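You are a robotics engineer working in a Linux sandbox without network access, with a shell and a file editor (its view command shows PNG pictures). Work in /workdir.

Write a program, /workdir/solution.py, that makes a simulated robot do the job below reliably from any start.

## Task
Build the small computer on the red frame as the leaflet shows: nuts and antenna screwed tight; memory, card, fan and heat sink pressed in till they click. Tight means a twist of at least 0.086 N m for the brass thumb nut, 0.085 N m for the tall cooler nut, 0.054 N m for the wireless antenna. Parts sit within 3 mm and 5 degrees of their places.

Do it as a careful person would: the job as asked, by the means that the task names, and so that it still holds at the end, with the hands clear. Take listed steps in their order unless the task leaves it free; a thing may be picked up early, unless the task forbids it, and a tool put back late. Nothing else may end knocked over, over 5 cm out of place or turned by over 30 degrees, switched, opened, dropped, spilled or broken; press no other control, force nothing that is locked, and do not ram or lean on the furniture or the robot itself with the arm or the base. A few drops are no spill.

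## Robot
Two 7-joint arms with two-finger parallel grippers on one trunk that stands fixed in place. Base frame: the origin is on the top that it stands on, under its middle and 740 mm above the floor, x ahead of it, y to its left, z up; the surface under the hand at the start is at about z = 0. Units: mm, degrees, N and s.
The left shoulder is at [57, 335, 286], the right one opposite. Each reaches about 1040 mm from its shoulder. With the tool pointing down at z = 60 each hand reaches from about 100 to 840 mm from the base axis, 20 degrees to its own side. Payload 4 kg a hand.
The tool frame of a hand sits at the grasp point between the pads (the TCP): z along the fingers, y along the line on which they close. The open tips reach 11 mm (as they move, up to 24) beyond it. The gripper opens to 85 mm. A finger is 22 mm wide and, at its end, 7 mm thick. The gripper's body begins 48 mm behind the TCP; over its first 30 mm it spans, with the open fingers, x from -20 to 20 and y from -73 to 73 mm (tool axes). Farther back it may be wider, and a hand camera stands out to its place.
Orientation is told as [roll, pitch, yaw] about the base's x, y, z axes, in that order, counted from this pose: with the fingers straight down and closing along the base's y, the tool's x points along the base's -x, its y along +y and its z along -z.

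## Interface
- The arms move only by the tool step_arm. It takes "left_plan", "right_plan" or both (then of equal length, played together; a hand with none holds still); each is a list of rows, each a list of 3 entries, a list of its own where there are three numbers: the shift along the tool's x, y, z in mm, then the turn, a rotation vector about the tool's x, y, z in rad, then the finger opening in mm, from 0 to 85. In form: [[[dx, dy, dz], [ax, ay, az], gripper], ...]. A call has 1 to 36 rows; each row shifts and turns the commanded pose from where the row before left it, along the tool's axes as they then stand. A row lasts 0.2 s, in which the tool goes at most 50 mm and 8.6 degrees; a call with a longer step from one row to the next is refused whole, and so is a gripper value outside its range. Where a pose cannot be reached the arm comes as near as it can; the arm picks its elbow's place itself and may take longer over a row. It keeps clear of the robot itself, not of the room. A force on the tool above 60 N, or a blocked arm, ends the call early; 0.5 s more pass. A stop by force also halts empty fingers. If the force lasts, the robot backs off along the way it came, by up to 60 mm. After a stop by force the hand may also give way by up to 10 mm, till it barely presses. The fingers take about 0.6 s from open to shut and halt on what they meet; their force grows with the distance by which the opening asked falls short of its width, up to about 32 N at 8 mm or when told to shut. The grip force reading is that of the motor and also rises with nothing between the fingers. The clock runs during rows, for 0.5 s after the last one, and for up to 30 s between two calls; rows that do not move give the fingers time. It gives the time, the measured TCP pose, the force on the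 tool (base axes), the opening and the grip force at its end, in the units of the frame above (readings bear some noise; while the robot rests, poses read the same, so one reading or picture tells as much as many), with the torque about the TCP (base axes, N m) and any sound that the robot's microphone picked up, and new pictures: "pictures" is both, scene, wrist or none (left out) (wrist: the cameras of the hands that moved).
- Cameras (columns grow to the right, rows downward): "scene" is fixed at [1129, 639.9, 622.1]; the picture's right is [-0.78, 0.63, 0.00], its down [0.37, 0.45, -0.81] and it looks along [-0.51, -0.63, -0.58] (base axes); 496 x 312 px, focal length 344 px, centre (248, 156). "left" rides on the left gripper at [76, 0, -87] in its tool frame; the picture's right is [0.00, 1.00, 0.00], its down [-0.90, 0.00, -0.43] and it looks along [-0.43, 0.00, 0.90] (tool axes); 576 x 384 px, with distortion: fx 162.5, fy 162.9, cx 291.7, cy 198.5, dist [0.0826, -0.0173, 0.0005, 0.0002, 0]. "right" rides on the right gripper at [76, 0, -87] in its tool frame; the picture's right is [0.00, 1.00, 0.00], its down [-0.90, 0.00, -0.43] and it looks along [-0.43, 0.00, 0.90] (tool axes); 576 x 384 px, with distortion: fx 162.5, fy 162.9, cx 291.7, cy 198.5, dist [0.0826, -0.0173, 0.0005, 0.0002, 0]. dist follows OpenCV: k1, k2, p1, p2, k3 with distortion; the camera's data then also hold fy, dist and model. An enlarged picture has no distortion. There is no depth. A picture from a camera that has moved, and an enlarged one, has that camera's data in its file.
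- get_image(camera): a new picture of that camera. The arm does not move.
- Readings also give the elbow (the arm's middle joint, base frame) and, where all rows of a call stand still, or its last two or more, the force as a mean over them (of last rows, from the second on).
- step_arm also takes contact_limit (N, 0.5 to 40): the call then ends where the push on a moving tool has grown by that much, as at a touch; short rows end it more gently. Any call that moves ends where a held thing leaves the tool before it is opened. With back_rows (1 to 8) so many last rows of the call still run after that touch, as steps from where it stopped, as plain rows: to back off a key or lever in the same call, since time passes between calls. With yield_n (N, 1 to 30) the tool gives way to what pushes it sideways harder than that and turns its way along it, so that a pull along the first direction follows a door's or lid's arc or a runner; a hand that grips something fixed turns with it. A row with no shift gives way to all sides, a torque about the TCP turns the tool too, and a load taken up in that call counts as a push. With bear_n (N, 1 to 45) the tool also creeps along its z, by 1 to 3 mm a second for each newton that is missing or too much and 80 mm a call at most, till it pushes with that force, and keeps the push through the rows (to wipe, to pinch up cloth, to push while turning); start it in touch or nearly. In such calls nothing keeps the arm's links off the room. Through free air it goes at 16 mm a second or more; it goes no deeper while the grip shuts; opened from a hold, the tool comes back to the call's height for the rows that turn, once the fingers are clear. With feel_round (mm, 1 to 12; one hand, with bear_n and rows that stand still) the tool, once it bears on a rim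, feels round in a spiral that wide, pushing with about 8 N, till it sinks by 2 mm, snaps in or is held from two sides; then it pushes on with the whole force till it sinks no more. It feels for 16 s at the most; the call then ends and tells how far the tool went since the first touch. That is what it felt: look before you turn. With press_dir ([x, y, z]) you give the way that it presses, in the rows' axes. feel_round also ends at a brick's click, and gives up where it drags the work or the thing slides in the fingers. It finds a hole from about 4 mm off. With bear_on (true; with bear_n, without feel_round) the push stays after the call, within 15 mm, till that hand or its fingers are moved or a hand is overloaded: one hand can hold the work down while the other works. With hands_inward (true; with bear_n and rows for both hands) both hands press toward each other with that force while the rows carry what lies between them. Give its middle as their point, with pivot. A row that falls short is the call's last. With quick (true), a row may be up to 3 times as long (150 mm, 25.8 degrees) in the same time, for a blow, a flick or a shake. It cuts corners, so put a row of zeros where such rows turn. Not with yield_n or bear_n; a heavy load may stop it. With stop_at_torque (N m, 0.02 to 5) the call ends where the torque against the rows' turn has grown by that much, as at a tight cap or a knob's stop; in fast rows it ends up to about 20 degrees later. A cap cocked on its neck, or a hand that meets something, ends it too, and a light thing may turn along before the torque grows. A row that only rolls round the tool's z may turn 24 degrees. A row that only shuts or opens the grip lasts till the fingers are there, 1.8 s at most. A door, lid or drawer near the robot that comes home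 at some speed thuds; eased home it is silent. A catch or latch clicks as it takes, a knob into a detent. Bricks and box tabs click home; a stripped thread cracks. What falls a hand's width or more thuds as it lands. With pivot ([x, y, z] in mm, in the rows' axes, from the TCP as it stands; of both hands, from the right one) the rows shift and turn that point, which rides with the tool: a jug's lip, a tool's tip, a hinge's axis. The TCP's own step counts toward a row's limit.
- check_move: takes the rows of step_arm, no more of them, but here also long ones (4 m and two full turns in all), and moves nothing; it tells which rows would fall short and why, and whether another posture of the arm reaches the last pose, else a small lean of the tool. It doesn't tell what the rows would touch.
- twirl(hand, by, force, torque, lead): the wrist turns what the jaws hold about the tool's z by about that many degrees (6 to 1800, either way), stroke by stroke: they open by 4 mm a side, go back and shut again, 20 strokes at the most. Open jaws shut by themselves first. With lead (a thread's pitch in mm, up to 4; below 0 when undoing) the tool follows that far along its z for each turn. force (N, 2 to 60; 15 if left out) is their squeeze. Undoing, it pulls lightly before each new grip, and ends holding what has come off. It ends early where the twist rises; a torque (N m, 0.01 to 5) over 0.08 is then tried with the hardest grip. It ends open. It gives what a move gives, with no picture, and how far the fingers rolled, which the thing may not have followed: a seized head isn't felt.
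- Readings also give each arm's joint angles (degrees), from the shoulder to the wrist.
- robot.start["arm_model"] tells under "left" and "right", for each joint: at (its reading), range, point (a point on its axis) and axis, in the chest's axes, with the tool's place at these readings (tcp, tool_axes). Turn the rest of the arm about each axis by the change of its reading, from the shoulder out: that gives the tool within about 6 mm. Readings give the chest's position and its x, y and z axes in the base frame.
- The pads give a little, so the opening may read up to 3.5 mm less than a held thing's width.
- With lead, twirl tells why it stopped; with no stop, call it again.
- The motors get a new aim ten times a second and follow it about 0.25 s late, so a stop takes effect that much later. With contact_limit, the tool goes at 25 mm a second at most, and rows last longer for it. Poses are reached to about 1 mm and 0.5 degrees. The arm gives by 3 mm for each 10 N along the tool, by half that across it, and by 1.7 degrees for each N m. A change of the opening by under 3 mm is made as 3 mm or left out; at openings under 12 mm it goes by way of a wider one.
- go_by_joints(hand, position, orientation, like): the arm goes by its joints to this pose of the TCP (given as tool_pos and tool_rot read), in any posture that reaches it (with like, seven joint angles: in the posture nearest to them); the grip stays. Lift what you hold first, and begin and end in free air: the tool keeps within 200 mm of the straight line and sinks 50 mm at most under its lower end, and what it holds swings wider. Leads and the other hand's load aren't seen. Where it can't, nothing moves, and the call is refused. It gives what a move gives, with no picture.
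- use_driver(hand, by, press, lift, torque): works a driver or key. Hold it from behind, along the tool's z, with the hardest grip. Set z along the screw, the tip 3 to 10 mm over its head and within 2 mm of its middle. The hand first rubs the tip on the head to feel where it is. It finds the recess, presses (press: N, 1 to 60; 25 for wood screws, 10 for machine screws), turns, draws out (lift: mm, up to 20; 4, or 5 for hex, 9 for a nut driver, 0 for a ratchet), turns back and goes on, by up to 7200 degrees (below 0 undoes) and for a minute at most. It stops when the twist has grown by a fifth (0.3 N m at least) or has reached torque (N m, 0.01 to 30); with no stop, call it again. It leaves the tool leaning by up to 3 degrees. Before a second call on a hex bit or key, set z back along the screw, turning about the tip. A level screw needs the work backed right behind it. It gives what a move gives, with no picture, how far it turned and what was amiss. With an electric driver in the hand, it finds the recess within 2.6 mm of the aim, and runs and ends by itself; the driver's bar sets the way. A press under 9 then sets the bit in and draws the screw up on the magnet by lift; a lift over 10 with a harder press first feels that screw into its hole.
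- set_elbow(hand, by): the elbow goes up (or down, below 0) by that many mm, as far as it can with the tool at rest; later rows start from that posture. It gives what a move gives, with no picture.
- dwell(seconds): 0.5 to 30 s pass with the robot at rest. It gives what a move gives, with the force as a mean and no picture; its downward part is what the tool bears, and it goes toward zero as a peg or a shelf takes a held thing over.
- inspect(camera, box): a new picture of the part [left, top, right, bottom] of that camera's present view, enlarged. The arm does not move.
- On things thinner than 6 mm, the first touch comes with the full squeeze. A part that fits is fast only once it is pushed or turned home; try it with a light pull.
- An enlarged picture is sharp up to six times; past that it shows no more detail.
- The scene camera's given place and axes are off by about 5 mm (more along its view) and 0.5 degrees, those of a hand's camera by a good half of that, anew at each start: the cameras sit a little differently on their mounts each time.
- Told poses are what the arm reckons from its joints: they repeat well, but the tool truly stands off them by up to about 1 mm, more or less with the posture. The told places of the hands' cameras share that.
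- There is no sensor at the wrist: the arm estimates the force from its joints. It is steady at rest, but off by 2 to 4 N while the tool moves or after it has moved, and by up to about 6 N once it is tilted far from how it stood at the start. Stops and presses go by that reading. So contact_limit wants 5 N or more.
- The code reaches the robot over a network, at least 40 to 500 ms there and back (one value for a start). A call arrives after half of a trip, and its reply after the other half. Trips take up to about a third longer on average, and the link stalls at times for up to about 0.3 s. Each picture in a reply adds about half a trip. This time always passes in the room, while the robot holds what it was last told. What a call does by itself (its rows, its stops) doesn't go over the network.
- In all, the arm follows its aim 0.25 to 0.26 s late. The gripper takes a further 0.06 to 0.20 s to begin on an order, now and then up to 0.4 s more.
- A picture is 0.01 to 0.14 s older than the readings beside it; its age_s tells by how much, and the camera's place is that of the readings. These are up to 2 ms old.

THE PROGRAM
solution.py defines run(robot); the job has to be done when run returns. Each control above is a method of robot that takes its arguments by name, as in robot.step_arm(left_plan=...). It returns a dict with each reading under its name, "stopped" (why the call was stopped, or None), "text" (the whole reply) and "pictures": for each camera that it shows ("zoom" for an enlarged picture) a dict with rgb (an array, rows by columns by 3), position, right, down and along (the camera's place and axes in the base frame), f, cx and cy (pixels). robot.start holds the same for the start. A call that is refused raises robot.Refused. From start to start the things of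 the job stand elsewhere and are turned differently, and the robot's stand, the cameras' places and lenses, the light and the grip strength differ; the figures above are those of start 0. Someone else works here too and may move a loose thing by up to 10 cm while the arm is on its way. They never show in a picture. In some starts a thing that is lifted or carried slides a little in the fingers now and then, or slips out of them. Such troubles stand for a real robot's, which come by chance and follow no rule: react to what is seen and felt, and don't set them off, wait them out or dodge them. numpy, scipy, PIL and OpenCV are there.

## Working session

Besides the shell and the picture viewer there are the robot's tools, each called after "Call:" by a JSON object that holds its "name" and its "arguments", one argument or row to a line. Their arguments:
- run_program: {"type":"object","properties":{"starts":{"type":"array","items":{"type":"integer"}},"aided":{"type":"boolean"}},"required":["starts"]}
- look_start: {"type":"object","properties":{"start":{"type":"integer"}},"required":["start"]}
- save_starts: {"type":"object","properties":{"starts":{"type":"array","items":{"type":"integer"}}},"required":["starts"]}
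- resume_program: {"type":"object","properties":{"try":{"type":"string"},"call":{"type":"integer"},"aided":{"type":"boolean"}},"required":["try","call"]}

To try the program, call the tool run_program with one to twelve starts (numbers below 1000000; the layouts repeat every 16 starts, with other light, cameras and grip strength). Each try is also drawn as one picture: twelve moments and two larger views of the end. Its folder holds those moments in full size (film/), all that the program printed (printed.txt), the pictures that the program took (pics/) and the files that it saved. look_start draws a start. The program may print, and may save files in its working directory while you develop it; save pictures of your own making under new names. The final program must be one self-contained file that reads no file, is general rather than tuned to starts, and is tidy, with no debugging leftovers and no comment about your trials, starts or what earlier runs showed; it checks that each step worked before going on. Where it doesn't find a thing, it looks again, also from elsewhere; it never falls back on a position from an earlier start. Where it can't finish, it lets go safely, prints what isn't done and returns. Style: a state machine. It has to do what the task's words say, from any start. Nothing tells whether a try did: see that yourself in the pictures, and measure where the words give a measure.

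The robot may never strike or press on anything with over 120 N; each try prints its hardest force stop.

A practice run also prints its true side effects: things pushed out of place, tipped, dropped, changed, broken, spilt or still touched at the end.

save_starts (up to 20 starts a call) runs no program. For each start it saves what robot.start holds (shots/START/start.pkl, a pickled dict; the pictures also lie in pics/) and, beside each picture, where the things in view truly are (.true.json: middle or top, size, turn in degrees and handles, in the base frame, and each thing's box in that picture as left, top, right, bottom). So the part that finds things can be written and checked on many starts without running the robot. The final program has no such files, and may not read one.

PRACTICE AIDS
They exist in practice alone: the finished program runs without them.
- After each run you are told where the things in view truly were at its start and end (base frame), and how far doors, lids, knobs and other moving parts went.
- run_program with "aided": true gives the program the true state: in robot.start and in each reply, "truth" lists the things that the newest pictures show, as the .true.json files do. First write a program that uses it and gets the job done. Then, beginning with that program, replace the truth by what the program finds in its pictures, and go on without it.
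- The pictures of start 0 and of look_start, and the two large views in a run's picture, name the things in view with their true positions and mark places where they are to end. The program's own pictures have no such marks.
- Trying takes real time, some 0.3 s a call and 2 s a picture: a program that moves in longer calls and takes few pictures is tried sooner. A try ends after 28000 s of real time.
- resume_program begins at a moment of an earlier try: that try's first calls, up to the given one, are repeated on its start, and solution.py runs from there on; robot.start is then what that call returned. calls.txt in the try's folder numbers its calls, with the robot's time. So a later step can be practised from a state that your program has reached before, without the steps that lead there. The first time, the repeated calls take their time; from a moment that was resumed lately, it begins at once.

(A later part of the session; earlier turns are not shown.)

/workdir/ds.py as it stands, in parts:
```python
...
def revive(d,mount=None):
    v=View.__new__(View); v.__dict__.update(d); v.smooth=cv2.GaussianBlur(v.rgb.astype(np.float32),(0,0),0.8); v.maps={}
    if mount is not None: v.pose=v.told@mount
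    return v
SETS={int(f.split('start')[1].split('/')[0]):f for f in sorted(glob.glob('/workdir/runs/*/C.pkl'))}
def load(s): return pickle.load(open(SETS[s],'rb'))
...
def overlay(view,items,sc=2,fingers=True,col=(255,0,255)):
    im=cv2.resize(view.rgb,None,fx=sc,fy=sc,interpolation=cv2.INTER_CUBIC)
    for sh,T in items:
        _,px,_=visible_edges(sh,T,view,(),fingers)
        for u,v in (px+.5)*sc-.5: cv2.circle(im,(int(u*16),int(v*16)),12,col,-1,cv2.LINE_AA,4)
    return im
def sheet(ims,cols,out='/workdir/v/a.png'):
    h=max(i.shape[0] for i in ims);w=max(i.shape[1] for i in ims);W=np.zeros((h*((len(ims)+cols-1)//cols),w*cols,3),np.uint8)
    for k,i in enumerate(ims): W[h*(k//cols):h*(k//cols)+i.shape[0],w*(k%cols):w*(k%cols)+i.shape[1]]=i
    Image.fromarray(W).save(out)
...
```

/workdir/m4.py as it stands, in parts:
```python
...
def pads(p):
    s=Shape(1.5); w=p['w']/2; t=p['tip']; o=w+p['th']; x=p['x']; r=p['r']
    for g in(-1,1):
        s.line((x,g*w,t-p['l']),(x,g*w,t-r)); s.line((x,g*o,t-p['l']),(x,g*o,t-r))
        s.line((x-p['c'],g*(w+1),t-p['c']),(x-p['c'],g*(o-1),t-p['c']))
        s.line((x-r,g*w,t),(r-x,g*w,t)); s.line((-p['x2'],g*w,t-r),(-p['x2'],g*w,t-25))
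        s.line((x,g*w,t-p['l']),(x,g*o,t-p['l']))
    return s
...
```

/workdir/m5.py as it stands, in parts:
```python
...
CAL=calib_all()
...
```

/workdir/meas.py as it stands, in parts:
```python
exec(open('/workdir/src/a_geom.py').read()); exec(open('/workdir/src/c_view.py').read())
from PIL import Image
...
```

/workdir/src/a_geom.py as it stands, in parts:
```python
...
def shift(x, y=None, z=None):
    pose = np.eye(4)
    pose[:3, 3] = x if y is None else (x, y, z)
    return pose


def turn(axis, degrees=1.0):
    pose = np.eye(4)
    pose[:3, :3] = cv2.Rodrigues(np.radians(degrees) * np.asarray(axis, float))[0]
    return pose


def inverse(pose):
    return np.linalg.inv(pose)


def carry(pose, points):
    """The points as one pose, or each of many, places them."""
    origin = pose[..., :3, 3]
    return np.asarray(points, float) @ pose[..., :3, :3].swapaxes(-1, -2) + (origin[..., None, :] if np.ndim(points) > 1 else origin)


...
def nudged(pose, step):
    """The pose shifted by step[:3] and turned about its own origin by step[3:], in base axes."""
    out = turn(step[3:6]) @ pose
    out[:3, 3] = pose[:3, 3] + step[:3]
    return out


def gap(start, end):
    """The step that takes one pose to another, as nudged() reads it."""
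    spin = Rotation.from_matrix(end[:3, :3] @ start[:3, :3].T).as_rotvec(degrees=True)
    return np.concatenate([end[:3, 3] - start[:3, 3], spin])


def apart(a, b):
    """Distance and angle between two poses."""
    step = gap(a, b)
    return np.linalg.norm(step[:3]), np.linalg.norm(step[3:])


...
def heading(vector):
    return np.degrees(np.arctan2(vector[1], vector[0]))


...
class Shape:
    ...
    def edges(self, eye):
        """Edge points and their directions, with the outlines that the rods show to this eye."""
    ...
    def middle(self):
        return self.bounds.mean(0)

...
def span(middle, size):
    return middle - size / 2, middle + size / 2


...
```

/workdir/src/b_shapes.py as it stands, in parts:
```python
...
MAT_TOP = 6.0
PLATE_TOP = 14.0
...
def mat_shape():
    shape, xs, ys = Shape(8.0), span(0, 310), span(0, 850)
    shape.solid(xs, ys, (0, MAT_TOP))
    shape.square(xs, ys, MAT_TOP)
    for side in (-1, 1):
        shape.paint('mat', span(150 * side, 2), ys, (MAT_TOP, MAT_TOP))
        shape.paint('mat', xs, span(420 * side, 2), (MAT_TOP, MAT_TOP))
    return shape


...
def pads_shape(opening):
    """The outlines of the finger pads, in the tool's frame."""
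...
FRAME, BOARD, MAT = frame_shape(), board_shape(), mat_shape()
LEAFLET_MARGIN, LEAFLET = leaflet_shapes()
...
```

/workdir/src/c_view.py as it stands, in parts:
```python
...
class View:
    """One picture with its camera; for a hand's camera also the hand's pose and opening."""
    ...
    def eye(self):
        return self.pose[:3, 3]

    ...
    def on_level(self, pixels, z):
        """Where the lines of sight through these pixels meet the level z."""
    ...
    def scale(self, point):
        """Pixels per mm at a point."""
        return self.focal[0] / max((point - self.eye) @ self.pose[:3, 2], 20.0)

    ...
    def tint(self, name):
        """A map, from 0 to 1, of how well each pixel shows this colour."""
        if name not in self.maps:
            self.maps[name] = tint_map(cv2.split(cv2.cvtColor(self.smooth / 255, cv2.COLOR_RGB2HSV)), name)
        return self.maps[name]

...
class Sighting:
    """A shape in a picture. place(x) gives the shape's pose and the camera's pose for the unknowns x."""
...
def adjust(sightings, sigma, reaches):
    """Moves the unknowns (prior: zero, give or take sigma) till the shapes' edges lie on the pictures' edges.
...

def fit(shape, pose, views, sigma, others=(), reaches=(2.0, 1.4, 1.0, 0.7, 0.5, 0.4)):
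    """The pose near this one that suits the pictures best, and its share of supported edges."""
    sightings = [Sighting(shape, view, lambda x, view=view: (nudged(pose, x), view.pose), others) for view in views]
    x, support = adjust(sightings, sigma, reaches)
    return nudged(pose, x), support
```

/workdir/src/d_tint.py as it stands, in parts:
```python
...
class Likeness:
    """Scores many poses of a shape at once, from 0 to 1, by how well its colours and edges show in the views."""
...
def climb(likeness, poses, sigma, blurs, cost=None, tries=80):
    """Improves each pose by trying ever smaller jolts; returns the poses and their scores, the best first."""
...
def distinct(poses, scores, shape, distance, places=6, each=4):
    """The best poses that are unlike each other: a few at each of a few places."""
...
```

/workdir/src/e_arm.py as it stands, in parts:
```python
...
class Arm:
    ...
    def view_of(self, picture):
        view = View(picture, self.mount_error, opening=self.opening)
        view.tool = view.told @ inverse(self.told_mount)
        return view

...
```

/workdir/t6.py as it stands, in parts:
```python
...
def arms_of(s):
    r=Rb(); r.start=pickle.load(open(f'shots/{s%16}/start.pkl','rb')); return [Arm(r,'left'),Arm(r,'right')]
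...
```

```bash
cd /workdir; cat t_collect.py; cat x4.py | head -150; cat m8.py | head -30; ls runs; cat runs/014_start*/printed.txt | head -60
```

```text
def run(robot):
    import pickle
    arms={n:Arm(robot,n) for n in('left','right')}
    pics=robot.start['pictures']
    views=[View(pics['scene'])]+[a.view_of(pics[n]) for n,a in arms.items()]
    frame=spot_frame(views); out={'truth':{}, 'frame':frame}
    mid=carry(frame,FRAME.middle)
    def keep(v): v.smooth=None; v.maps={}; return dict(v.__dict__)
    for n,a in arms.items():
        out[n]=o={'cal':[],'sv':[]}
        way=unit((mid-a.shoulder)*(1,1,0)); dist=np.linalg.norm((mid-a.shoulder)[:2]); across=np.cross(Z,way)*a.side
        base=mid-way*max(dist-640,0)
        ms=[]
        for sw,z,off,back in ((90,210,30,0),(180,170,0,40),(270,140,-10,10),(40,150,-50,50)):
            g=a.drawn_in(a.facing([*(base+across*off-way*back)[:2],z],sw),715)
            a.go(*a.sweep(a.aim,g),rest=3)
            v=a.look_at(carry(frame,FRAME.corners)); ms.append(gap(np.eye(4),inverse(a.pose)@v.told)); o['cal'].append(keep(v))
        o['ms']=ms
        o['pads']=keep(a.look_at(carry(a.pose,pads_shape(a.opening).points),5))
        for y in (70,240,410):
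            p=carry(frame,[-50,50+a.side*y,230]); 
            g=a.drawn_in(shift(p)@turn(Z,90*a.side)@DOWNWARD@shift(-55,0,0),715)
            a.go(*a.sweep(a.aim,g))
            r=robot.inspect(camera=n,box=[125,0,455,220])
            for t in r.get('truth',[]) if isinstance(r.get('truth'),list) else r.get('truth',{}).get('things',[]): out['truth'][(t['name'],tuple(t['centre']))]=t
            o['sv'].append(keep(a.view_of(r['pictures']['zoom'])))
        o['told_mount']=a.told_mount
    pickle.dump(out,open('C.pkl','wb'))


def run(robot):
    import re
    arms={n:Arm(robot,n) for n in('left','right')}
    L,R=arms['left'],arms['right']
    T={}
    def truth(show=None):
        r=robot.get_image(camera='scene'); T.clear()
        for t in r['truth'] if isinstance(r['truth'],list) else r['truth']['things']: T.setdefault(t['name'],[]).append(t)
        for k in T:
            if show and show in k: print('  T',k,[(t['centre'],t['yaw'],t['tilt']) for t in T[k]])
    def extra(a):
        return ' | '.join(l for l in a.said.split('\n') if not re.match(r'(left|right)_|chest|time|(left|right) joints',l)).replace('stopped in ','').replace('it sank and bears again, or is held from two sides','SANK').replace('tool went since the first touch','').replace('the force on the tool changed by as much as was asked','contact').split('; the commanded')[0]
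    def say(a,w): print(w,a.pose[:3,3].round(1),'F',a.force,'Qz',a.torque[2],'w',a.opening,extra(a))
    def pose_of(name,i=0):
        t=[t for k in T if name in k for t in T[k]][i]
        return shift(*t['centre'][:2],t['foot_top_z'][0])@turn(Z,t['yaw']-90)
    truth()
    for n,a in arms.items():
        g=a.facing([450,a.side*400,320],90)
        like=[-a.side*heading(g[:3,3]-a.shoulder),10,0,90,0,80,90]
        a.note(robot.go_by_joints(hand=n,position=g[:3,3].tolist(),orientation=Rotation.from_matrix(g[:3,:3]@DOWNWARD[:3,:3]).as_euler('xyz',degrees=True).tolist(),like=like)); a.resync()
    F=shift(585,-65,0); B=F@shift(0,0,24)
    def over(a,g,z=190):
        z=max(z,g[2,3]+100)
        if a.aim[2,3]<z-1: a.go(a.drawn_in(at_height(a.aim,z)))
        a.go(*a.sweep(a.aim,a.drawn_in(at_height(g,z))))
    def pick(a,P,grip,width,margin=14):
        g=P@grip; a.asked=width+margin; over(a,g); a.go(raised(g,30)); a.move(g,step=10,contact_limit=10,rest=2)
        a.move(a.aim,opening=0,rest=5); say(a,'shut'); a.go(raised(g,20),step=8); a.go(a.drawn_in(at_height(g,max(190,g[2,3]+110))))
    def lower(a,g,h=22):
        over(a,g); a.go(raised(g,h),rest=2); a.go(raised(g,h),step=5,rest=3); a.look_at([g[:3,3]-Z*10],45)
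        a.move(raised(g,-4),step=3,contact_limit=7); say(a,'touch %.1f'%(a.pose[2,3]-g[2,3]))
    def press(a,g,n,feel=None,rows=10):
        a.play(a.rest_rows(rows),bear_n=n,**({'feel_round':feel} if feel else {})); a.resync(); say(a,'press%d %.1f'%(n,a.pose[2,3]-g[2,3]))
    def release(a,w):
        a.move(a.aim,opening=w,rest=4); a.go(raised(a.aim,40),step=15); a.look_at([a.pose[:3,3]-Z*50],45)
    def grip_at(x,y,ztip,width,yaw): return shift(x,y,ztip+tip_reach(width))@turn(Z,yaw)@DOWNWARD
    def park(a): 
        over(a,a.facing([450,a.side*400,190],90),190); a.go(a.facing([450,a.side*400,320],90))
    def screw(a,S,torque,lead):
        for k in range(5):
            r=robot.twirl(hand=a.name,by=1800,force=15,torque=torque,lead=lead); a.note(r); a.resync(); say(a,'twirl %.1f t%.0f'%(a.pose[2,3]-S[2,3],r['time']))
            if r['stopped'] or 'twist' in a.said: break
        a.asked=a.opening
    def which(name,f):
        ts=[t for k in T if name in k for t in T[k]]; return int(np.argmax([f(t['centre']) for t in ts]))
    def job(a,name,sel,tip,width,yaw,seat,forces=(),thread=None,sym=False,h=22,feel=3,margin=12):
        print('==',name); truth(); P=pose_of(name,which(name,sel))
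        if sym: P=shift(P[:3,3])@turn(Z,(heading(P[:3,0])+sym/2)%sym-sym/2 if sym>1 else 0)
        g=grip_at(*tip,width,yaw); S=seat@g
        try:
            pick(a,P,g,width,margin); lower(a,S,h); truth(name)
            if feel: press(a,S,8,feel)
            for n in forces: press(a,S,n)
            if thread: screw(a,S,*thread)
            release(a,width+margin); truth(name); park(a)
        except Trouble as e: print('TROUBLE',e); a.move(a.aim,opening=width+margin,rest=4); a.move(raised(a.aim,100))
    import pickle
    me=0
    p=pose_of('mother'); F=shift(p[0,3]-40,p[1,3]+230,0); B=F@shift(0,0,24); print(me,F[:3,3])
    off=(round(F[0,3]-685),round(F[1,3]+65))
    def board():
        nonlocal B,F
        g=grip_at(-2.5,-74,11,21,180); pick(R,pose_of('mother'),g,21,12); lower(R,B@g)
        if R.pose[2,3]-(B@g)[2,3]>2: press(R,B@g,8,3)
        release(R,35); park(R); truth('mother'); p=pose_of('mother'); B=shift(p[0,3],p[1,3],24); F=raised(B,-24)
    def now(): return float(re.search(r'time: ([0-9.]+)',L.said).group(1)),float(re.search(r'time: ([0-9.]+)',R.said).group(1))
    def fast(a,width,total,grip,name):
        done=0;k=0
        while done<total:
            j=a.joints[6]; fwd=min(j+160,total-done,312); a.asked=grip; n=int(np.ceil(fwd/24))
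            rows=a.rest_rows(1)+[[[0,0,fwd/n/360*0.7],[0,0,np.radians(fwd/n)],a.asked]]*n+a.rest_rows(1); done+=fwd
            back=min(160-(j-fwd),312); n=int(np.ceil(back/24)); a.asked=width+8
            rows+=a.rest_rows(1)+[[[0,0,0],[0,0,-np.radians(back/n)],a.asked]]*n+a.rest_rows(1)
            a.play(rows); a.resync(); say(a,'fast %d t%.0f j%.0f'%(done,max(now()),a.joints[6]))
            if k in(0,1,4): truth(name)
            k+=1
    def nut(a,name,sel,tip,width,yaw,seat,lean,total,torques,grip=0):
        truth(); P=pose_of(name,which(name,sel)); g=shift(0,0,tip+5)@turn(Z,yaw)@turn(Y,lean)@shift(0,0,tip_reach(width)-5)@DOWNWARD
        P=shift(P[:3,3]); S=seat@g; pick(a,P,g,width,12); print('stretch',a.stretch(S))
        a.go(*a.sweep(a.aim,a.drawn_in(raised(S,70)))); a.go(raised(S,16),rest=2); a.go(raised(S,16),step=5,rest=3)
        a.move(raised(S,-4),step=3,contact_limit=7); say(a,'touch %.1f'%(a.pose[2,3]-S[2,3]))
        if a.pose[2,3]-S[2,3]>6: a.play(a.rest_rows(10),bear_n=8,feel_round=3,press_dir=(a.pose[:3,:3].T@-Z).tolist()); a.resync(); say(a,'feel %.1f'%(a.pose[2,3]-S[2,3]))
        truth(name); print(a.joints)
        fast(a,width,total,grip,name); truth(name)
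        for t in torques: screw(a,S,t,0.7); truth(name)
        a.move(a.aim,opening=width+10,rest=3); a.go(raised(a.aim,15)); a.look_at([seat[:3,3]],25); a.go(a.drawn_in(raised(a.aim,50))); truth(name)
    if off==(-100,0):
        board(); nut(L,'thumb',lambda c:c[0],5,15,145,B@shift(-75,-75,1.6),0,1850,(0.11,0.6),grip=13)
    elif off==(0,0):
        board(); nut(L,'thumb',lambda c:-c[0],7.5,15,180-25,B@shift(75,75,1.6),9,1850,(0.11,0.11),grip=13)
    elif off==(-50,-50):
        cam=View(robot.start['pictures']['scene']); out=[]
        p=np.array([690,230,240.]); eye=cam.eye-p
        for w,roll in ((85,0),(85,90),(20,90),(20,0),(20,-90),(20,-50)):
            g=shift(p)@turn(Z,heading(eye)+180+roll)@DOWNWARD; L.asked=w; L.go(*L.sweep(L.aim,g),rest=3)
            px=cam.project(carry(L.pose,[[0,0,-75]]))[0]
            for half in (95,):
                r=robot.inspect(camera='scene',box=[int(v) for v in(px[0]-half,max(px[1]-half*.63,0),px[0]+half,max(px[1]-half*.63,0)+half*1.26)]); out.append((r['pictures']['zoom'],L.pose,L.opening))
        L.go(*L.sweep(L.aim,L.facing([450,400,320],90)))
        for w,roll in ((20,0),(20,90),(85,0),(85,90)):
            gl=axes_pose([520,130,330],X*-1,(0,-1,-.3)); gr=shift(520,-50,235)@turn(Z,180-roll)@DOWNWARD
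            L.asked=85; R.asked=w
            L.go(*L.sweep(L.aim,L.facing([520,130,330],125))); L.go(gl); R.go(*R.sweep(R.aim,gr),rest=3); print(L.joints,R.joints)
            out.append((robot.get_image(camera='left')['pictures']['left'],R.pose,R.opening))
            out.append((robot.inspect(camera='left',box=[130,20,450,300])['pictures']['zoom'],R.pose,R.opening))
        pickle.dump(out,open('H.pkl','wb'))
from m5 import *
SH={'thumb':thumb_nut_shape(),'tall':tall_nut_shape(),'antenna':antenna_shape(),'processor':processor_shape(),'sink':heat_sink_shape(),'cooler block':cooler_shape(),'fan':fan_shape(),'memory':memory_shape(),'card':card_shape(),'drive':drive_shape(),'power':supply_shape(),'mother':BOARD}
if __name__=='__main__':
  st={}
  for s in SETS:
    C=load(s); vs=[revive(d,CAL[s,n][0]) for n in('left','right') for d in C[n]['sv']+[c[2] for c in C.get('close',[]) if c[0]==n]]
    for v in vs: v.hsv=cv2.cvtColor(v.smooth/255,cv2.COLOR_RGB2HSV)
    items=[]
    for t in truth(s):
        for k,sh in SH.items():
            if k in t['name'] and t['tilt']<2: items.append((k,sh,shift(*t['centre'][:2],t['foot_top_z'][0])@turn(Z,t['yaw']-90)))
    items.append(('frame',FRAME,CAL[s,'left'][1]))
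    w=Shape(); w.paint('wood',(-230,-190),(200,450),(0,0),10); items.append(('wood',w,CAL[s,'left'][1]))
    for k,sh,T in items:
        for v in vs:
            P=carry(T,sh.spots); keep=v.sees(P,[(a,b) for _,a,b in items if b is not T and len(a.solids)])&~piercing(T,sh.solids,P,v.eye)
            px=np.round(v.project(P[keep])).astype(int)
            for tn,p,q in zip(np.array(sh.tints)[keep],px,sh.spots[keep]): st.setdefault((k+('_side' if k=='thumb' and q[2]<15.9 else ''),tn),[]).append(v.hsv[p[1],p[0]])
  for k,a in sorted(st.items(),key=lambda i:i[0][1]):
    a=np.array(a); m=np.degrees(np.angle(np.exp(1j*np.radians(a[:,0])).mean())); a[:,0]=m+wrapped(a[:,0]-m)
    print(k[1],k[0],len(a),'H',np.percentile(a[:,0],[5,20,50,80,95]).round(),'S',np.percentile(a[:,1],[5,20,50,80,95]),'V',np.percentile(a[:,2],[5,20,50,80,95]))
002_start0
003_start0
004_start0
005_start0
006_start0
007_start0
008_start4
009_start0
009_start12
010_start1
010_start10
010_start11
010_start13
010_start14
010_start15
010_start2
010_start3
010_start4
010_start5
010_start6
010_start8
011_start15
011_start16
011_start4
011_start5
012_start4
013_start7
014_start0
014_start10
014_start7
014_start9
015_start0
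015_start4
015_start9
0 [685. -65.   0.]
shut [ 722.1 -369.1   62.1] F [-1.9  2.2  3.1] Qz 0.18 w 22.1 
touch 0.1 [ 683.2 -138.9   60.4] F [-1.9 -0.5  5.5] Qz 0.15 w 22.1 
  T mini motherboard [([686.0, -64.0, 44.0], 90.0, 0)]
shut [699.3 352.5  35.6] F [-0.3  1.   2.1] Qz 0.16 w 14.3 
Traceback (most recent call last):
  File "solution.py", line 1187, in run
    board(); nut(L,'thumb',lambda c:c[1],5,15,180-25,B@shift(75,75,1.6),16,-45,45,0.11,quick=True,n=34)
             ~~~^^^^^^^^^^^^^^^^^^^^^^^^^^^^^^^^^^^^^^^^^^^^^^^^^^^^^^^^^^^^^^^^^^^^^^^^^^^^^^^^^^^^^^^
  File "solution.py", line 1169, in nut
    P=shift(P[:3,3]); S=seat@g; pick(a,P,g,width,12)
                                ~~~~^^^^^^^^^^^^^^^^
  File "solution.py", line 1102, in pick
    a.move(a.aim,opening=0,rest=5); say(a,'shut'); a.go(raised(g,20),step=8); a.go(a.drawn_in(at_height(g,max(190,g[2,3]+110))))
                                                   ~~~~^^^^^^^^^^^^^^^^^^^^^
  File "solution.py", line 990, in go
    raise Trouble(f'the {self.name} arm did not arrive ({stopped or "out of reach"})')
<run_path>.Trouble: the left arm did not arrive (stopped in row 3 (left hand): the held thing left the tool; the commanded pose is now the measured one)
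0 [ 585. -115.    0.]
shut [ 622.4 -418.6   62.6] F [-1.1 -0.4  2.8] Qz -0.06 w 21.9 
touch 0.6 [ 583.5 -189.6   60.9] F [ 0.4 -1.3 -1.4] Qz 0.04 w 21.9 row 9 (right hand): contact
  T mini motherboard [([586.0, -115.0, 44.0], 90.0, 0)]
shut [371.4 134.   29.3] F [-0.2  1.   0.1] Qz -0.02 w 14.7 
touch 8.4 [ 511.3 -189.9   64.5] F [-1.1  0.4 -0.1] Qz 0.01 w 14.7 row 8 (left hand): contact
feel 3.8 [ 508.8 -190.1   59.9] F [-1.2  1.4  1. ] Qz -0.05 w 14.7 the left : [-2.7, 0.0, -4.9] | row 10 (left hand): SANK
  T brass thumb nut [([510.0, -190.0, 38.0], -125.0, 0), ([724.0, 63.0, 14.0], 130.0, 0)]
stroke 0 turned 113 total 113 t65 [ 509.2 -190.    59.7] F [-0.6 -0.5 -1.1] Qz 0.1 w 14.7 row 6 (left hand): the torque grew by the amount asked
  T brass thumb nut [([510.0, -190.0, 38.0], 122.0, 0), ([724.0, 63.0, 14.0], 130.0, 0)]
stroke 1 total 393 t79 [ 508.5 -190.1   59.6] F [-0.7 -0.3 -1.2] Qz -0.19 w 14.1 
  T brass thumb nut [([509.0, -190.0, 38.0], 7.0, 0), ([724.0, 63.0, 14.0], 130.0, 0)]
stroke 2 turned 17 total 410 t85 [ 508.9 -189.9   59.4] F [-0.2  1.2 -0.9] Qz 0.01 w 14.7 row 6 (left hand): the torque grew by the amount asked
  T brass thumb nut [([509.0, -190.0, 38.0], -9.0, 0), ([724.0, 63.0, 14.0], 130.0, 0)]
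stroke 3 turned 6 total 416 t88 [ 508.8 -190.    58.7] F [-1.4  0.  -0.3] Qz -0.03 w 14.1 row 3 (left hand): the torque grew by the amount asked
  T brass thumb nut [([509.0, -190.0, 38.0], -15.0, 0), ([724.0, 63.0, 14.0], 130.0, 0)]
stroke 4 turned 6 total 422 t92 [ 509.1 -189.9   57.5] F [-1.2  1.5  0.3] Qz 0.14 w 14.4 row 3 (left hand): the torque grew by the amount asked
  T brass thumb nut [([509.0, -190.0, 38.0], -19.0, 0), ([724.0, 63.0, 14.0], 130.0, 0)]
twirl 0.4 t155 [ 508.4 -189.9   56.5] F [ 0.   0.4 -0.2] Qz -0.06 w 21.9 fingers rolled: 1020.0 | strokes: 6
twirl -0.6 t234 [ 509.2 -190.1   55.5] F [-0.3 -0.1 -0.1] Qz -0.01 w 21.9 fingers rolled: 896.0 | strokes: 7 | stopped: the twist at the wrist rose to the torque asked for
  T brass thumb nut [([510.0, -190.0, 34.0], -150.0, 0), ([724.0, 63.0, 14.0], 130.0, 0)]
shut [494.5 324.4  47.9] F [-0.7  1.8  0.8] Qz -0.08 w 12.3 
Traceback (most recent call last):
  File "solution.py", line 1193, in run
    nut(L,'antenna',lambda c:c[1],16,12,145,B@shift(-30.3,-74.6,31.4),0,-140,140,0.075,n=9,pitch=1.25)
    ~~~^^^^^^^^^^^^^^^^^^^^^^^^^^^^^^^^^^^^^^^^^^^^^^^^^^^^^^^^^^^^^^^^^^^^^^^^^^^^^^^^^^^^^^^^^^^^^^^
  File "solution.py", line 1170, in nut
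    a.go(*a.sweep(a.aim,raised(S,70))); a.go(raised(S,22),rest=2); a.go(raised(S,22),step=5,rest=3)
    ~~~~^^^^^^^^^^^^^^^^^^^^^^^^^^^^^^
  File "solution.py", line 990, in go
    raise Trouble(f'the {self.name} arm did not arrive ({stopped or "out of reach"})')
<run_path>.Trouble: the left arm did not arrive (out of reach)
0 [585. -65.   0.]
0 0.0 tip 23.5 23.4 [-3.  -1.1  7.3] model 25.3
```

View /workdir/start0/pics/000_scene.png

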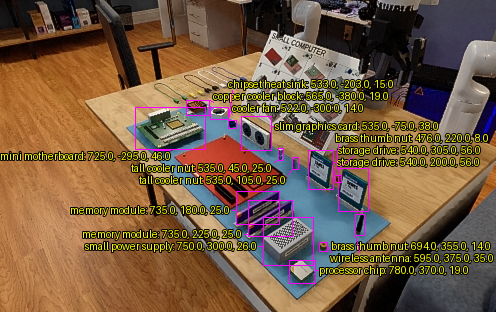

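```bash
cd /workdir; python3 - <<'E'
import re
p='src/c_view.py'; s=open(p).read()
old=s[s.index('def fit(shape'):]
new='''def fit(shape, pose, views, sigma, others=(), reaches=(2.0, 1.4, 1.0, 0.7, 0.5, 0.4), axes=np.eye(4)):
    """The pose near this one that suits the pictures best, and its share of supported edges; sigma counts along the axes."""
    local = inverse(axes) @ pose @ shift(shape.middle)

    def placed(x):
        return axes @ nudged(local, x) @ shift(-shape.middle)

    x, support = adjust([Sighting(shape, view, lambda x, view=view: (placed(x), view.pose), others) for view in views], sigma, reaches)
    return placed(x), support
'''
open(p,'w').write(s.replace(old,new))
E
cat > src/h_find.py <<'E'


# --------------------------------------------------------------------------
# Finding the frame, the mat and the leaflet, and where the hands' cameras truly sit.
# --------------------------------------------------------------------------

def likeliest(likeness, poses, sigma, blur):
    """The best pose that can be reached from the best of these, and its score."""
    poses = np.array(poses)
    poses = distinct(poses, likeness(poses, blur), likeness.shape, 2 * blur, 2, 2)
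    poses, scores = climb(likeness, poses, np.array(sigma, float), np.geomspace(blur, 1.5, 7))
    return poses[0], scores[0]


def scattered(pose, shape, xs, ys, yaws, zs=(0,)):
    """The pose, shifted by all of these and turned about the shape's middle."""
    return [nudged(pose @ shift(shape.middle), np.array([x, y, z, 0, 0, yaw])) @ shift(-shape.middle)
            for x, y, z, yaw in itertools.product(xs, ys, zs, yaws)]


def spot_frame(views):
    """The frame's rough pose from wide pictures, or None."""
    poses, near = [], range(-45, 46, 15)
    for view in views:
        _, _, stats, middles = cv2.connectedComponentsWithStats((view.tint('red') > 0.5).astype(np.uint8))
        for point, pixels in zip(view.on_level(middles[1:], PLATE_TOP), stats[1:, cv2.CC_STAT_AREA]):
            if 12000 < pixels / view.scale(point) ** 2 < 90000:
                poses += scattered(shift((point - FRAME.middle) * (1, 1, 0)), FRAME, near, near, range(0, 360, 10))
    if not poses:
        return None
    pose, score = likeliest(Likeness(FRAME, views), poses, (10, 10, 0, 0, 0, 4), 10)
    return pose if score > 0.3 else None


def calibrate(frame, views, pad_view):
    """Fits a camera's mounting to the frame, seen from several sides, and to the finger pads.

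    Returns the mounting's error, the frame's pose and the share of supported edges.
    """
    near = range(-20, 21, 10)
    frame = likeliest(Likeness(FRAME, views[:1]), scattered(frame, FRAME, near, near, (-4, 0, 4, 176, 180, 184), near), (5, 5, 5, 0, 0, 2), 6)[0]
    frame = fit(FRAME, frame, views[:1], (9, 9, 9, 0.5, 0.5, 3), reaches=(6, 5, 4, 3, 2, 1.5))[0]
    closer = frame[2, 3] / -views[0].told[2, 2]
    frame = shift(closer * views[0].told[:3, 2]) @ frame
    frame = shift(*frame[:2, 3], 0) @ turn(Z, heading(frame[:3, 0]))
    error, support = shift(0, 0, closer), 0.0
    for pad_views, height, reaches in (((), 0.1, (7, 6, 5, 4, 3, 2, 1.5, 1)), ((pad_view,), 1.0, (1.5, 1.2, 1, 0.7, 0.5, 0.4))):
        sightings = [Sighting(FRAME, view, lambda x, view=view: (nudged(frame, x[6:]), view.told @ nudged(error, x)))
                     for view in views]
        sightings += [Sighting(pads_shape(view.opening), view, lambda x, view=view: (view.tool, view.told @ nudged(error, x)),
                               fingers=False) for view in pad_views]
        x, support = adjust(sightings, (3, 3, 3, 0.4, 0.4, 0.4, 5, 5, height, 0.1, 0.1, 1), reaches)
        error, frame = nudged(error, x), nudged(frame, x[6:])
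    return error, frame, support


def find_mat(frame, views):
    """The pose of the mat that the frame stands on, and its score."""
    poses = scattered(frame @ shift(*FRAME.middle[:2], 0), MAT, range(-60, 61, 12), range(-276, 277, 12), range(-12, 13, 3))
    pose, score = likeliest(Likeness(MAT, views, ground='wood'), poses, (8, 8, 0, 0, 0, 1.5), 8)
    return fit(MAT, pose, views, (3, 3, 0.1, 0.02, 0.02, 1), reaches=(5, 3, 2))[0], score


def find_leaflet(mat, views):
    """The pose of the leaflet, which stands between the mat and the robot, and its score."""
    poses = scattered(shift(mat[:3, 3]), LEAFLET_MARGIN, range(-400, -159, 12), range(-360, 361, 24), range(-20, 21, 5))
    return likeliest(Likeness(LEAFLET_MARGIN, views, ground='wood'), poses, (8, 20, 0, 0, 0, 3), 8)
E
cat > t7.py <<'E'
from m5 import *
for s in [int(a) for a in sys.argv[1:]] or sorted(SETS):
    C=load(s); t0=time.time(); st=pickle.load(open(f'shots/{s}/start.pkl','rb')) if s<16 else None
    line=''
    if st:
        from t6 import arms_of
        f=spot_frame([View(st['pictures']['scene'])]+[a.view_of(st['pictures'][a.name]) for a in arms_of(s)])
        line+=str(gap(CAL[s,'left'][1],f)[[0,1,5]].round())+' %.1fs '%(time.time()-t0)
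    else: f=C['frame']
    for n in('left','right'):
        e,fr,sup=calibrate(f,[revive(d) for d in C[n]['cal']],revive(C[n]['pads'])); line+=' %.2f %.2f/%.2f'%(sup,*apart(e,CAL[s,n][0]))
    vs=[revive(d,CAL[s,n][0]) for n in('left','right') for d in C[n]['sv']+C[n]['cal'][:1]]
    t0=time.time(); m,sc=find_mat(fr,vs); l,sl=find_leaflet(m,vs)
    print(s,line,'mat',gap(fr,m)[[0,1,5]].round(1),'%.2f'%sc,'leaf',gap(fr,l)[[0,1,5]].round(),'%.2f'%sl,'%.1fs'%(time.time()-t0),vs[0].rgb.shape,flush=True)
    if len(sys.argv)==2: sheet([overlay(v,[(MAT,m),(LEAFLET_MARGIN,l)],1) for v in vs],3)
E
export OMP_NUM_THREADS=1; (python3 t7.py 0 1 2 3 4 5 6 8 & python3 t7.py 10 11 12 13 14 15 16; wait)
```

```text
10 [ 2. -3.  0.] 1.3s  0.82 0.00/0.00 0.82 0.00/0.00 mat [-25.1  43.7   0.4] 0.51 leaf [-280.   63.    5.] 0.75 2.2s (384, 576, 3)
0 [-6. -6. -0.] 1.6s  0.76 0.06/0.03 0.81 0.00/0.00 mat [-23.8  44.3  -0.1] 0.59 leaf [-264.  -27.   -1.] 0.84 2.1s (384, 576, 3)
11 [ 6.  0. -1.] 0.8s  0.77 0.06/0.03 0.81 0.02/0.01 mat [-24.2  45.4   0.1] 0.62 leaf [-257.  173.    6.] 0.77 2.0s (384, 576, 3)
1 [-2. -7.  0.] 0.9s  0.82 0.01/0.00 0.84 0.00/0.00 mat [-16.1 286.2   0.3] 0.57 leaf [-283.    3.   11.] 0.80 1.9s (384, 576, 3)
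12 [ 2. -3.  0.] 0.7s  0.82 0.00/0.00 0.82 0.00/0.00 mat [-15.8  61.8  -0.1] 0.60 leaf [-270.   68.    1.] 0.80 1.8s (384, 576, 3)
2 [ 2. -1. -1.] 0.7s  0.77 0.03/0.01 0.82 0.00/0.00 mat [-23.3  63.3  -0.1] 0.57 leaf [-255.  129.    3.] 0.81 1.9s (384, 576, 3)
3 [-6. -1.  0.] 0.7s  0.77 0.09/0.04 0.82 0.01/0.00 mat [-16.   54.4   0.1] 0.63 leaf [-263.  131.   -8.] 0.86 1.8s (384, 576, 3)
13 [ 3. -3. -1.] 0.7s  0.79 0.06/0.03 0.78 0.01/0.00 mat [-24.9  62.2   0.2] 0.54 leaf [-285.   37.   20.] 0.80 2.0s (384, 576, 3)
14 [ 0. -1. -0.] 0.8s  0.76 0.03/0.01 0.83 0.00/0.00 mat [-23.9 269.9   0.1] 0.62 leaf [-250.  188.   -1.] 0.83 1.8s (384, 576, 3)
4 [ 5. -1. -0.] 0.9s  0.83 0.02/0.01 0.81 0.01/0.00 mat [-23.7 218.8  -0.5] 0.61 leaf [-282.   58.   -6.] 0.74 1.8s (384, 576, 3)
15 [-16.  -2.  -4.] 0.8s  0.82 0.00/0.00 0.83 0.00/0.00 mat [-17.   54.7   0.2] 0.57 leaf [-277.   77.   -8.] 0.80 1.8s (384, 576, 3)
5 [-2. -2. -0.] 0.7s  0.77 0.04/0.02 0.82 0.01/0.00 mat [-23.4  44.1   0.1] 0.58 leaf [-250.  -34.   -1.] 0.84 1.8s (384, 576, 3)
16  0.77 0.06/0.02 0.77 0.00/0.00 mat [-24.1  44.8   0.4] 0.57 leaf [-263.  -26.   -0.] 0.85 1.9s (384, 576, 3)
6 [-5. -4. -0.] 0.6s  0.83 0.01/0.00 0.84 0.00/0.00 mat [-23.8 283.8   0.1] 0.59 leaf [-272.   63.   -4.] 0.84 1.9s (384, 576, 3)
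8 [-3. -1.  1.] 0.8s  0.77 0.06/0.03 0.85 0.00/0.00 mat [-23.3  45.    0.1] 0.59 leaf [-282.   -0.    0.] 0.83 1.8s (384, 576, 3)
```

```bash
cd /workdir; python3 t7.py 0
```

```text
0 [-6. -6. -0.] 1.4s  0.76 0.06/0.03 0.81 0.00/0.00 mat [-23.8  44.3  -0.1] 0.59 leaf [-264.  -27.   -1.] 0.84 2.1s (384, 576, 3)
```

View /workdir/v/a.png

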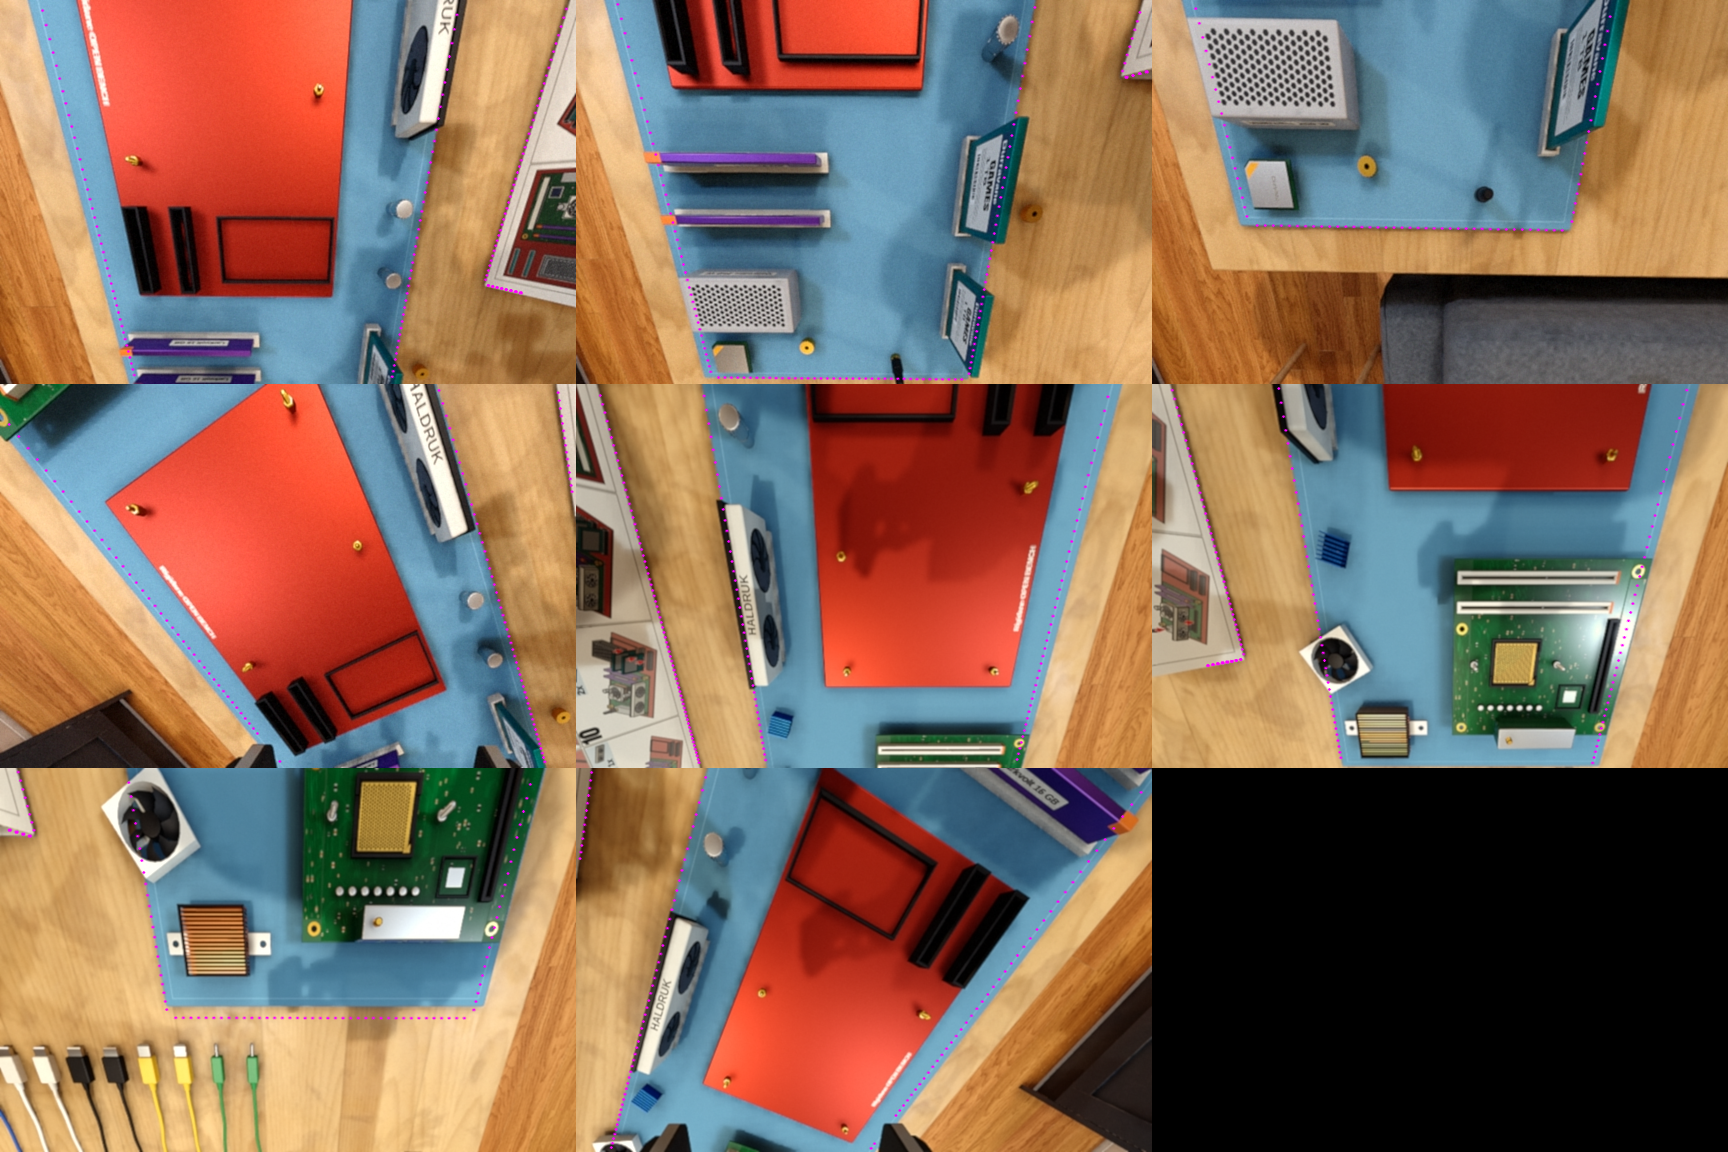

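```bash
cd /workdir; python3 - <<'E'
p='src/b_shapes.py'; s=open(p).read()
s=s.replace("span(0, 310), span(0, 850)","span(0, 320), span(0, 840)").replace("span(150 * side, 2), ys","span(156 * side, 2), ys").replace("span(420 * side, 2)","span(416 * side, 2)")
open(p,'w').write(s)
p='src/h_find.py'; s=open(p).read()
s=s.replace("""    poses = scattered(frame @ shift(*FRAME.middle[:2], 0), MAT, range(-60, 61, 12), range(-276, 277, 12), range(-12, 13, 3))
""","""    points = np.vstack([view.on_level(8 * np.argwhere(view.tint('mat')[::8, ::8] > 0.9)[:, ::-1], MAT_TOP) for view in views])
    points = carry(inverse(frame), points)
    middle = np.percentile(points[(np.abs(points - FRAME.middle)[:, :2] < (110, 700)).all(1), 1], (1, 99)).mean()
    poses = scattered(frame @ shift(0, middle, 0), MAT, range(-64, 65, 8), range(-64, 65, 8), range(-12, 13, 3))
""")
open(p,'w').write(s)
E
export OMP_NUM_THREADS=1; (python3 t7.py 0 1 2 3 4 5 6 8 & python3 t7.py 10 11 12 13 14 15 16; wait) | cut -d' ' -f1,9-
```

```text
10 0.82 0.00/0.00 0.82 0.00/0.00 mat [-20.8  48.8   0.2] 0.62 leaf [-280.   63.    5.] 0.76 2.0s (384, 576, 3)
0 0.81 0.00/0.00 mat [-19.5  49.5  -0.1] 0.75 leaf [-264.  -27.   -1.] 0.84 2.2s (384, 576, 3)
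11 0.77 0.06/0.03 0.81 0.02/0.01 mat [-20.6  50.4   0.2] 0.76 leaf [-257.  172.    6.] 0.77 1.7s (384, 576, 3)
1 0.01/0.00 0.84 0.00/0.00 mat [-21.1  51.    0.2] 0.71 leaf [-283.    4.   11.] 0.81 1.8s (384, 576, 3)
12 0.82 0.00/0.00 0.82 0.00/0.00 mat [-20.7  48.6  -0.1] 0.71 leaf [-270.   68.    1.] 0.81 1.8s (384, 576, 3)
2 0.03/0.01 0.82 0.00/0.00 mat [-21.2  54.2  -0. ] 0.69 leaf [-255.  129.    2.] 0.81 1.9s (384, 576, 3)
13 0.06/0.03 0.78 0.01/0.00 mat [-20.3  50.7   0.2] 0.65 leaf [-285.   37.   20.] 0.80 1.7s (384, 576, 3)
3 0.09/0.04 0.82 0.01/0.00 mat [-20.3  49.7   0.1] 0.75 leaf [-263.  131.   -8.] 0.86 2.0s (384, 576, 3)
14 0.03/0.01 0.83 0.00/0.00 mat [-19.4  51.8   0.1] 0.74 leaf [-250.  188.   -1.] 0.83 1.7s (384, 576, 3)
4 0.02/0.01 0.81 0.01/0.00 mat [-21.3  50.7  -0.2] 0.74 leaf [-281.   58.   -7.] 0.74 1.7s (384, 576, 3)
15 0.82 0.00/0.00 0.83 0.00/0.00 mat [-20.9  49.5   0. ] 0.70 leaf [-277.   77.   -8.] 0.80 1.9s (384, 576, 3)
5 0.82 0.01/0.00 mat [-19.9  50.8  -0.1] 0.73 leaf [-250.  -35.   -1.] 0.84 1.8s (384, 576, 3)
16  49.8   0.3] 0.71 leaf [-263.  -26.   -0.] 0.85 1.9s (384, 576, 3)
6 0.84 0.00/0.00 mat [-20.3  50.3   0.1] 0.71 leaf [-271.   63.   -4.] 0.84 1.8s (384, 576, 3)
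8 0.06/0.03 0.85 0.00/0.00 mat [-20.1  50.1  -0. ] 0.74 leaf [-282.   -0.    0.] 0.83 2.2s (384, 576, 3)
```

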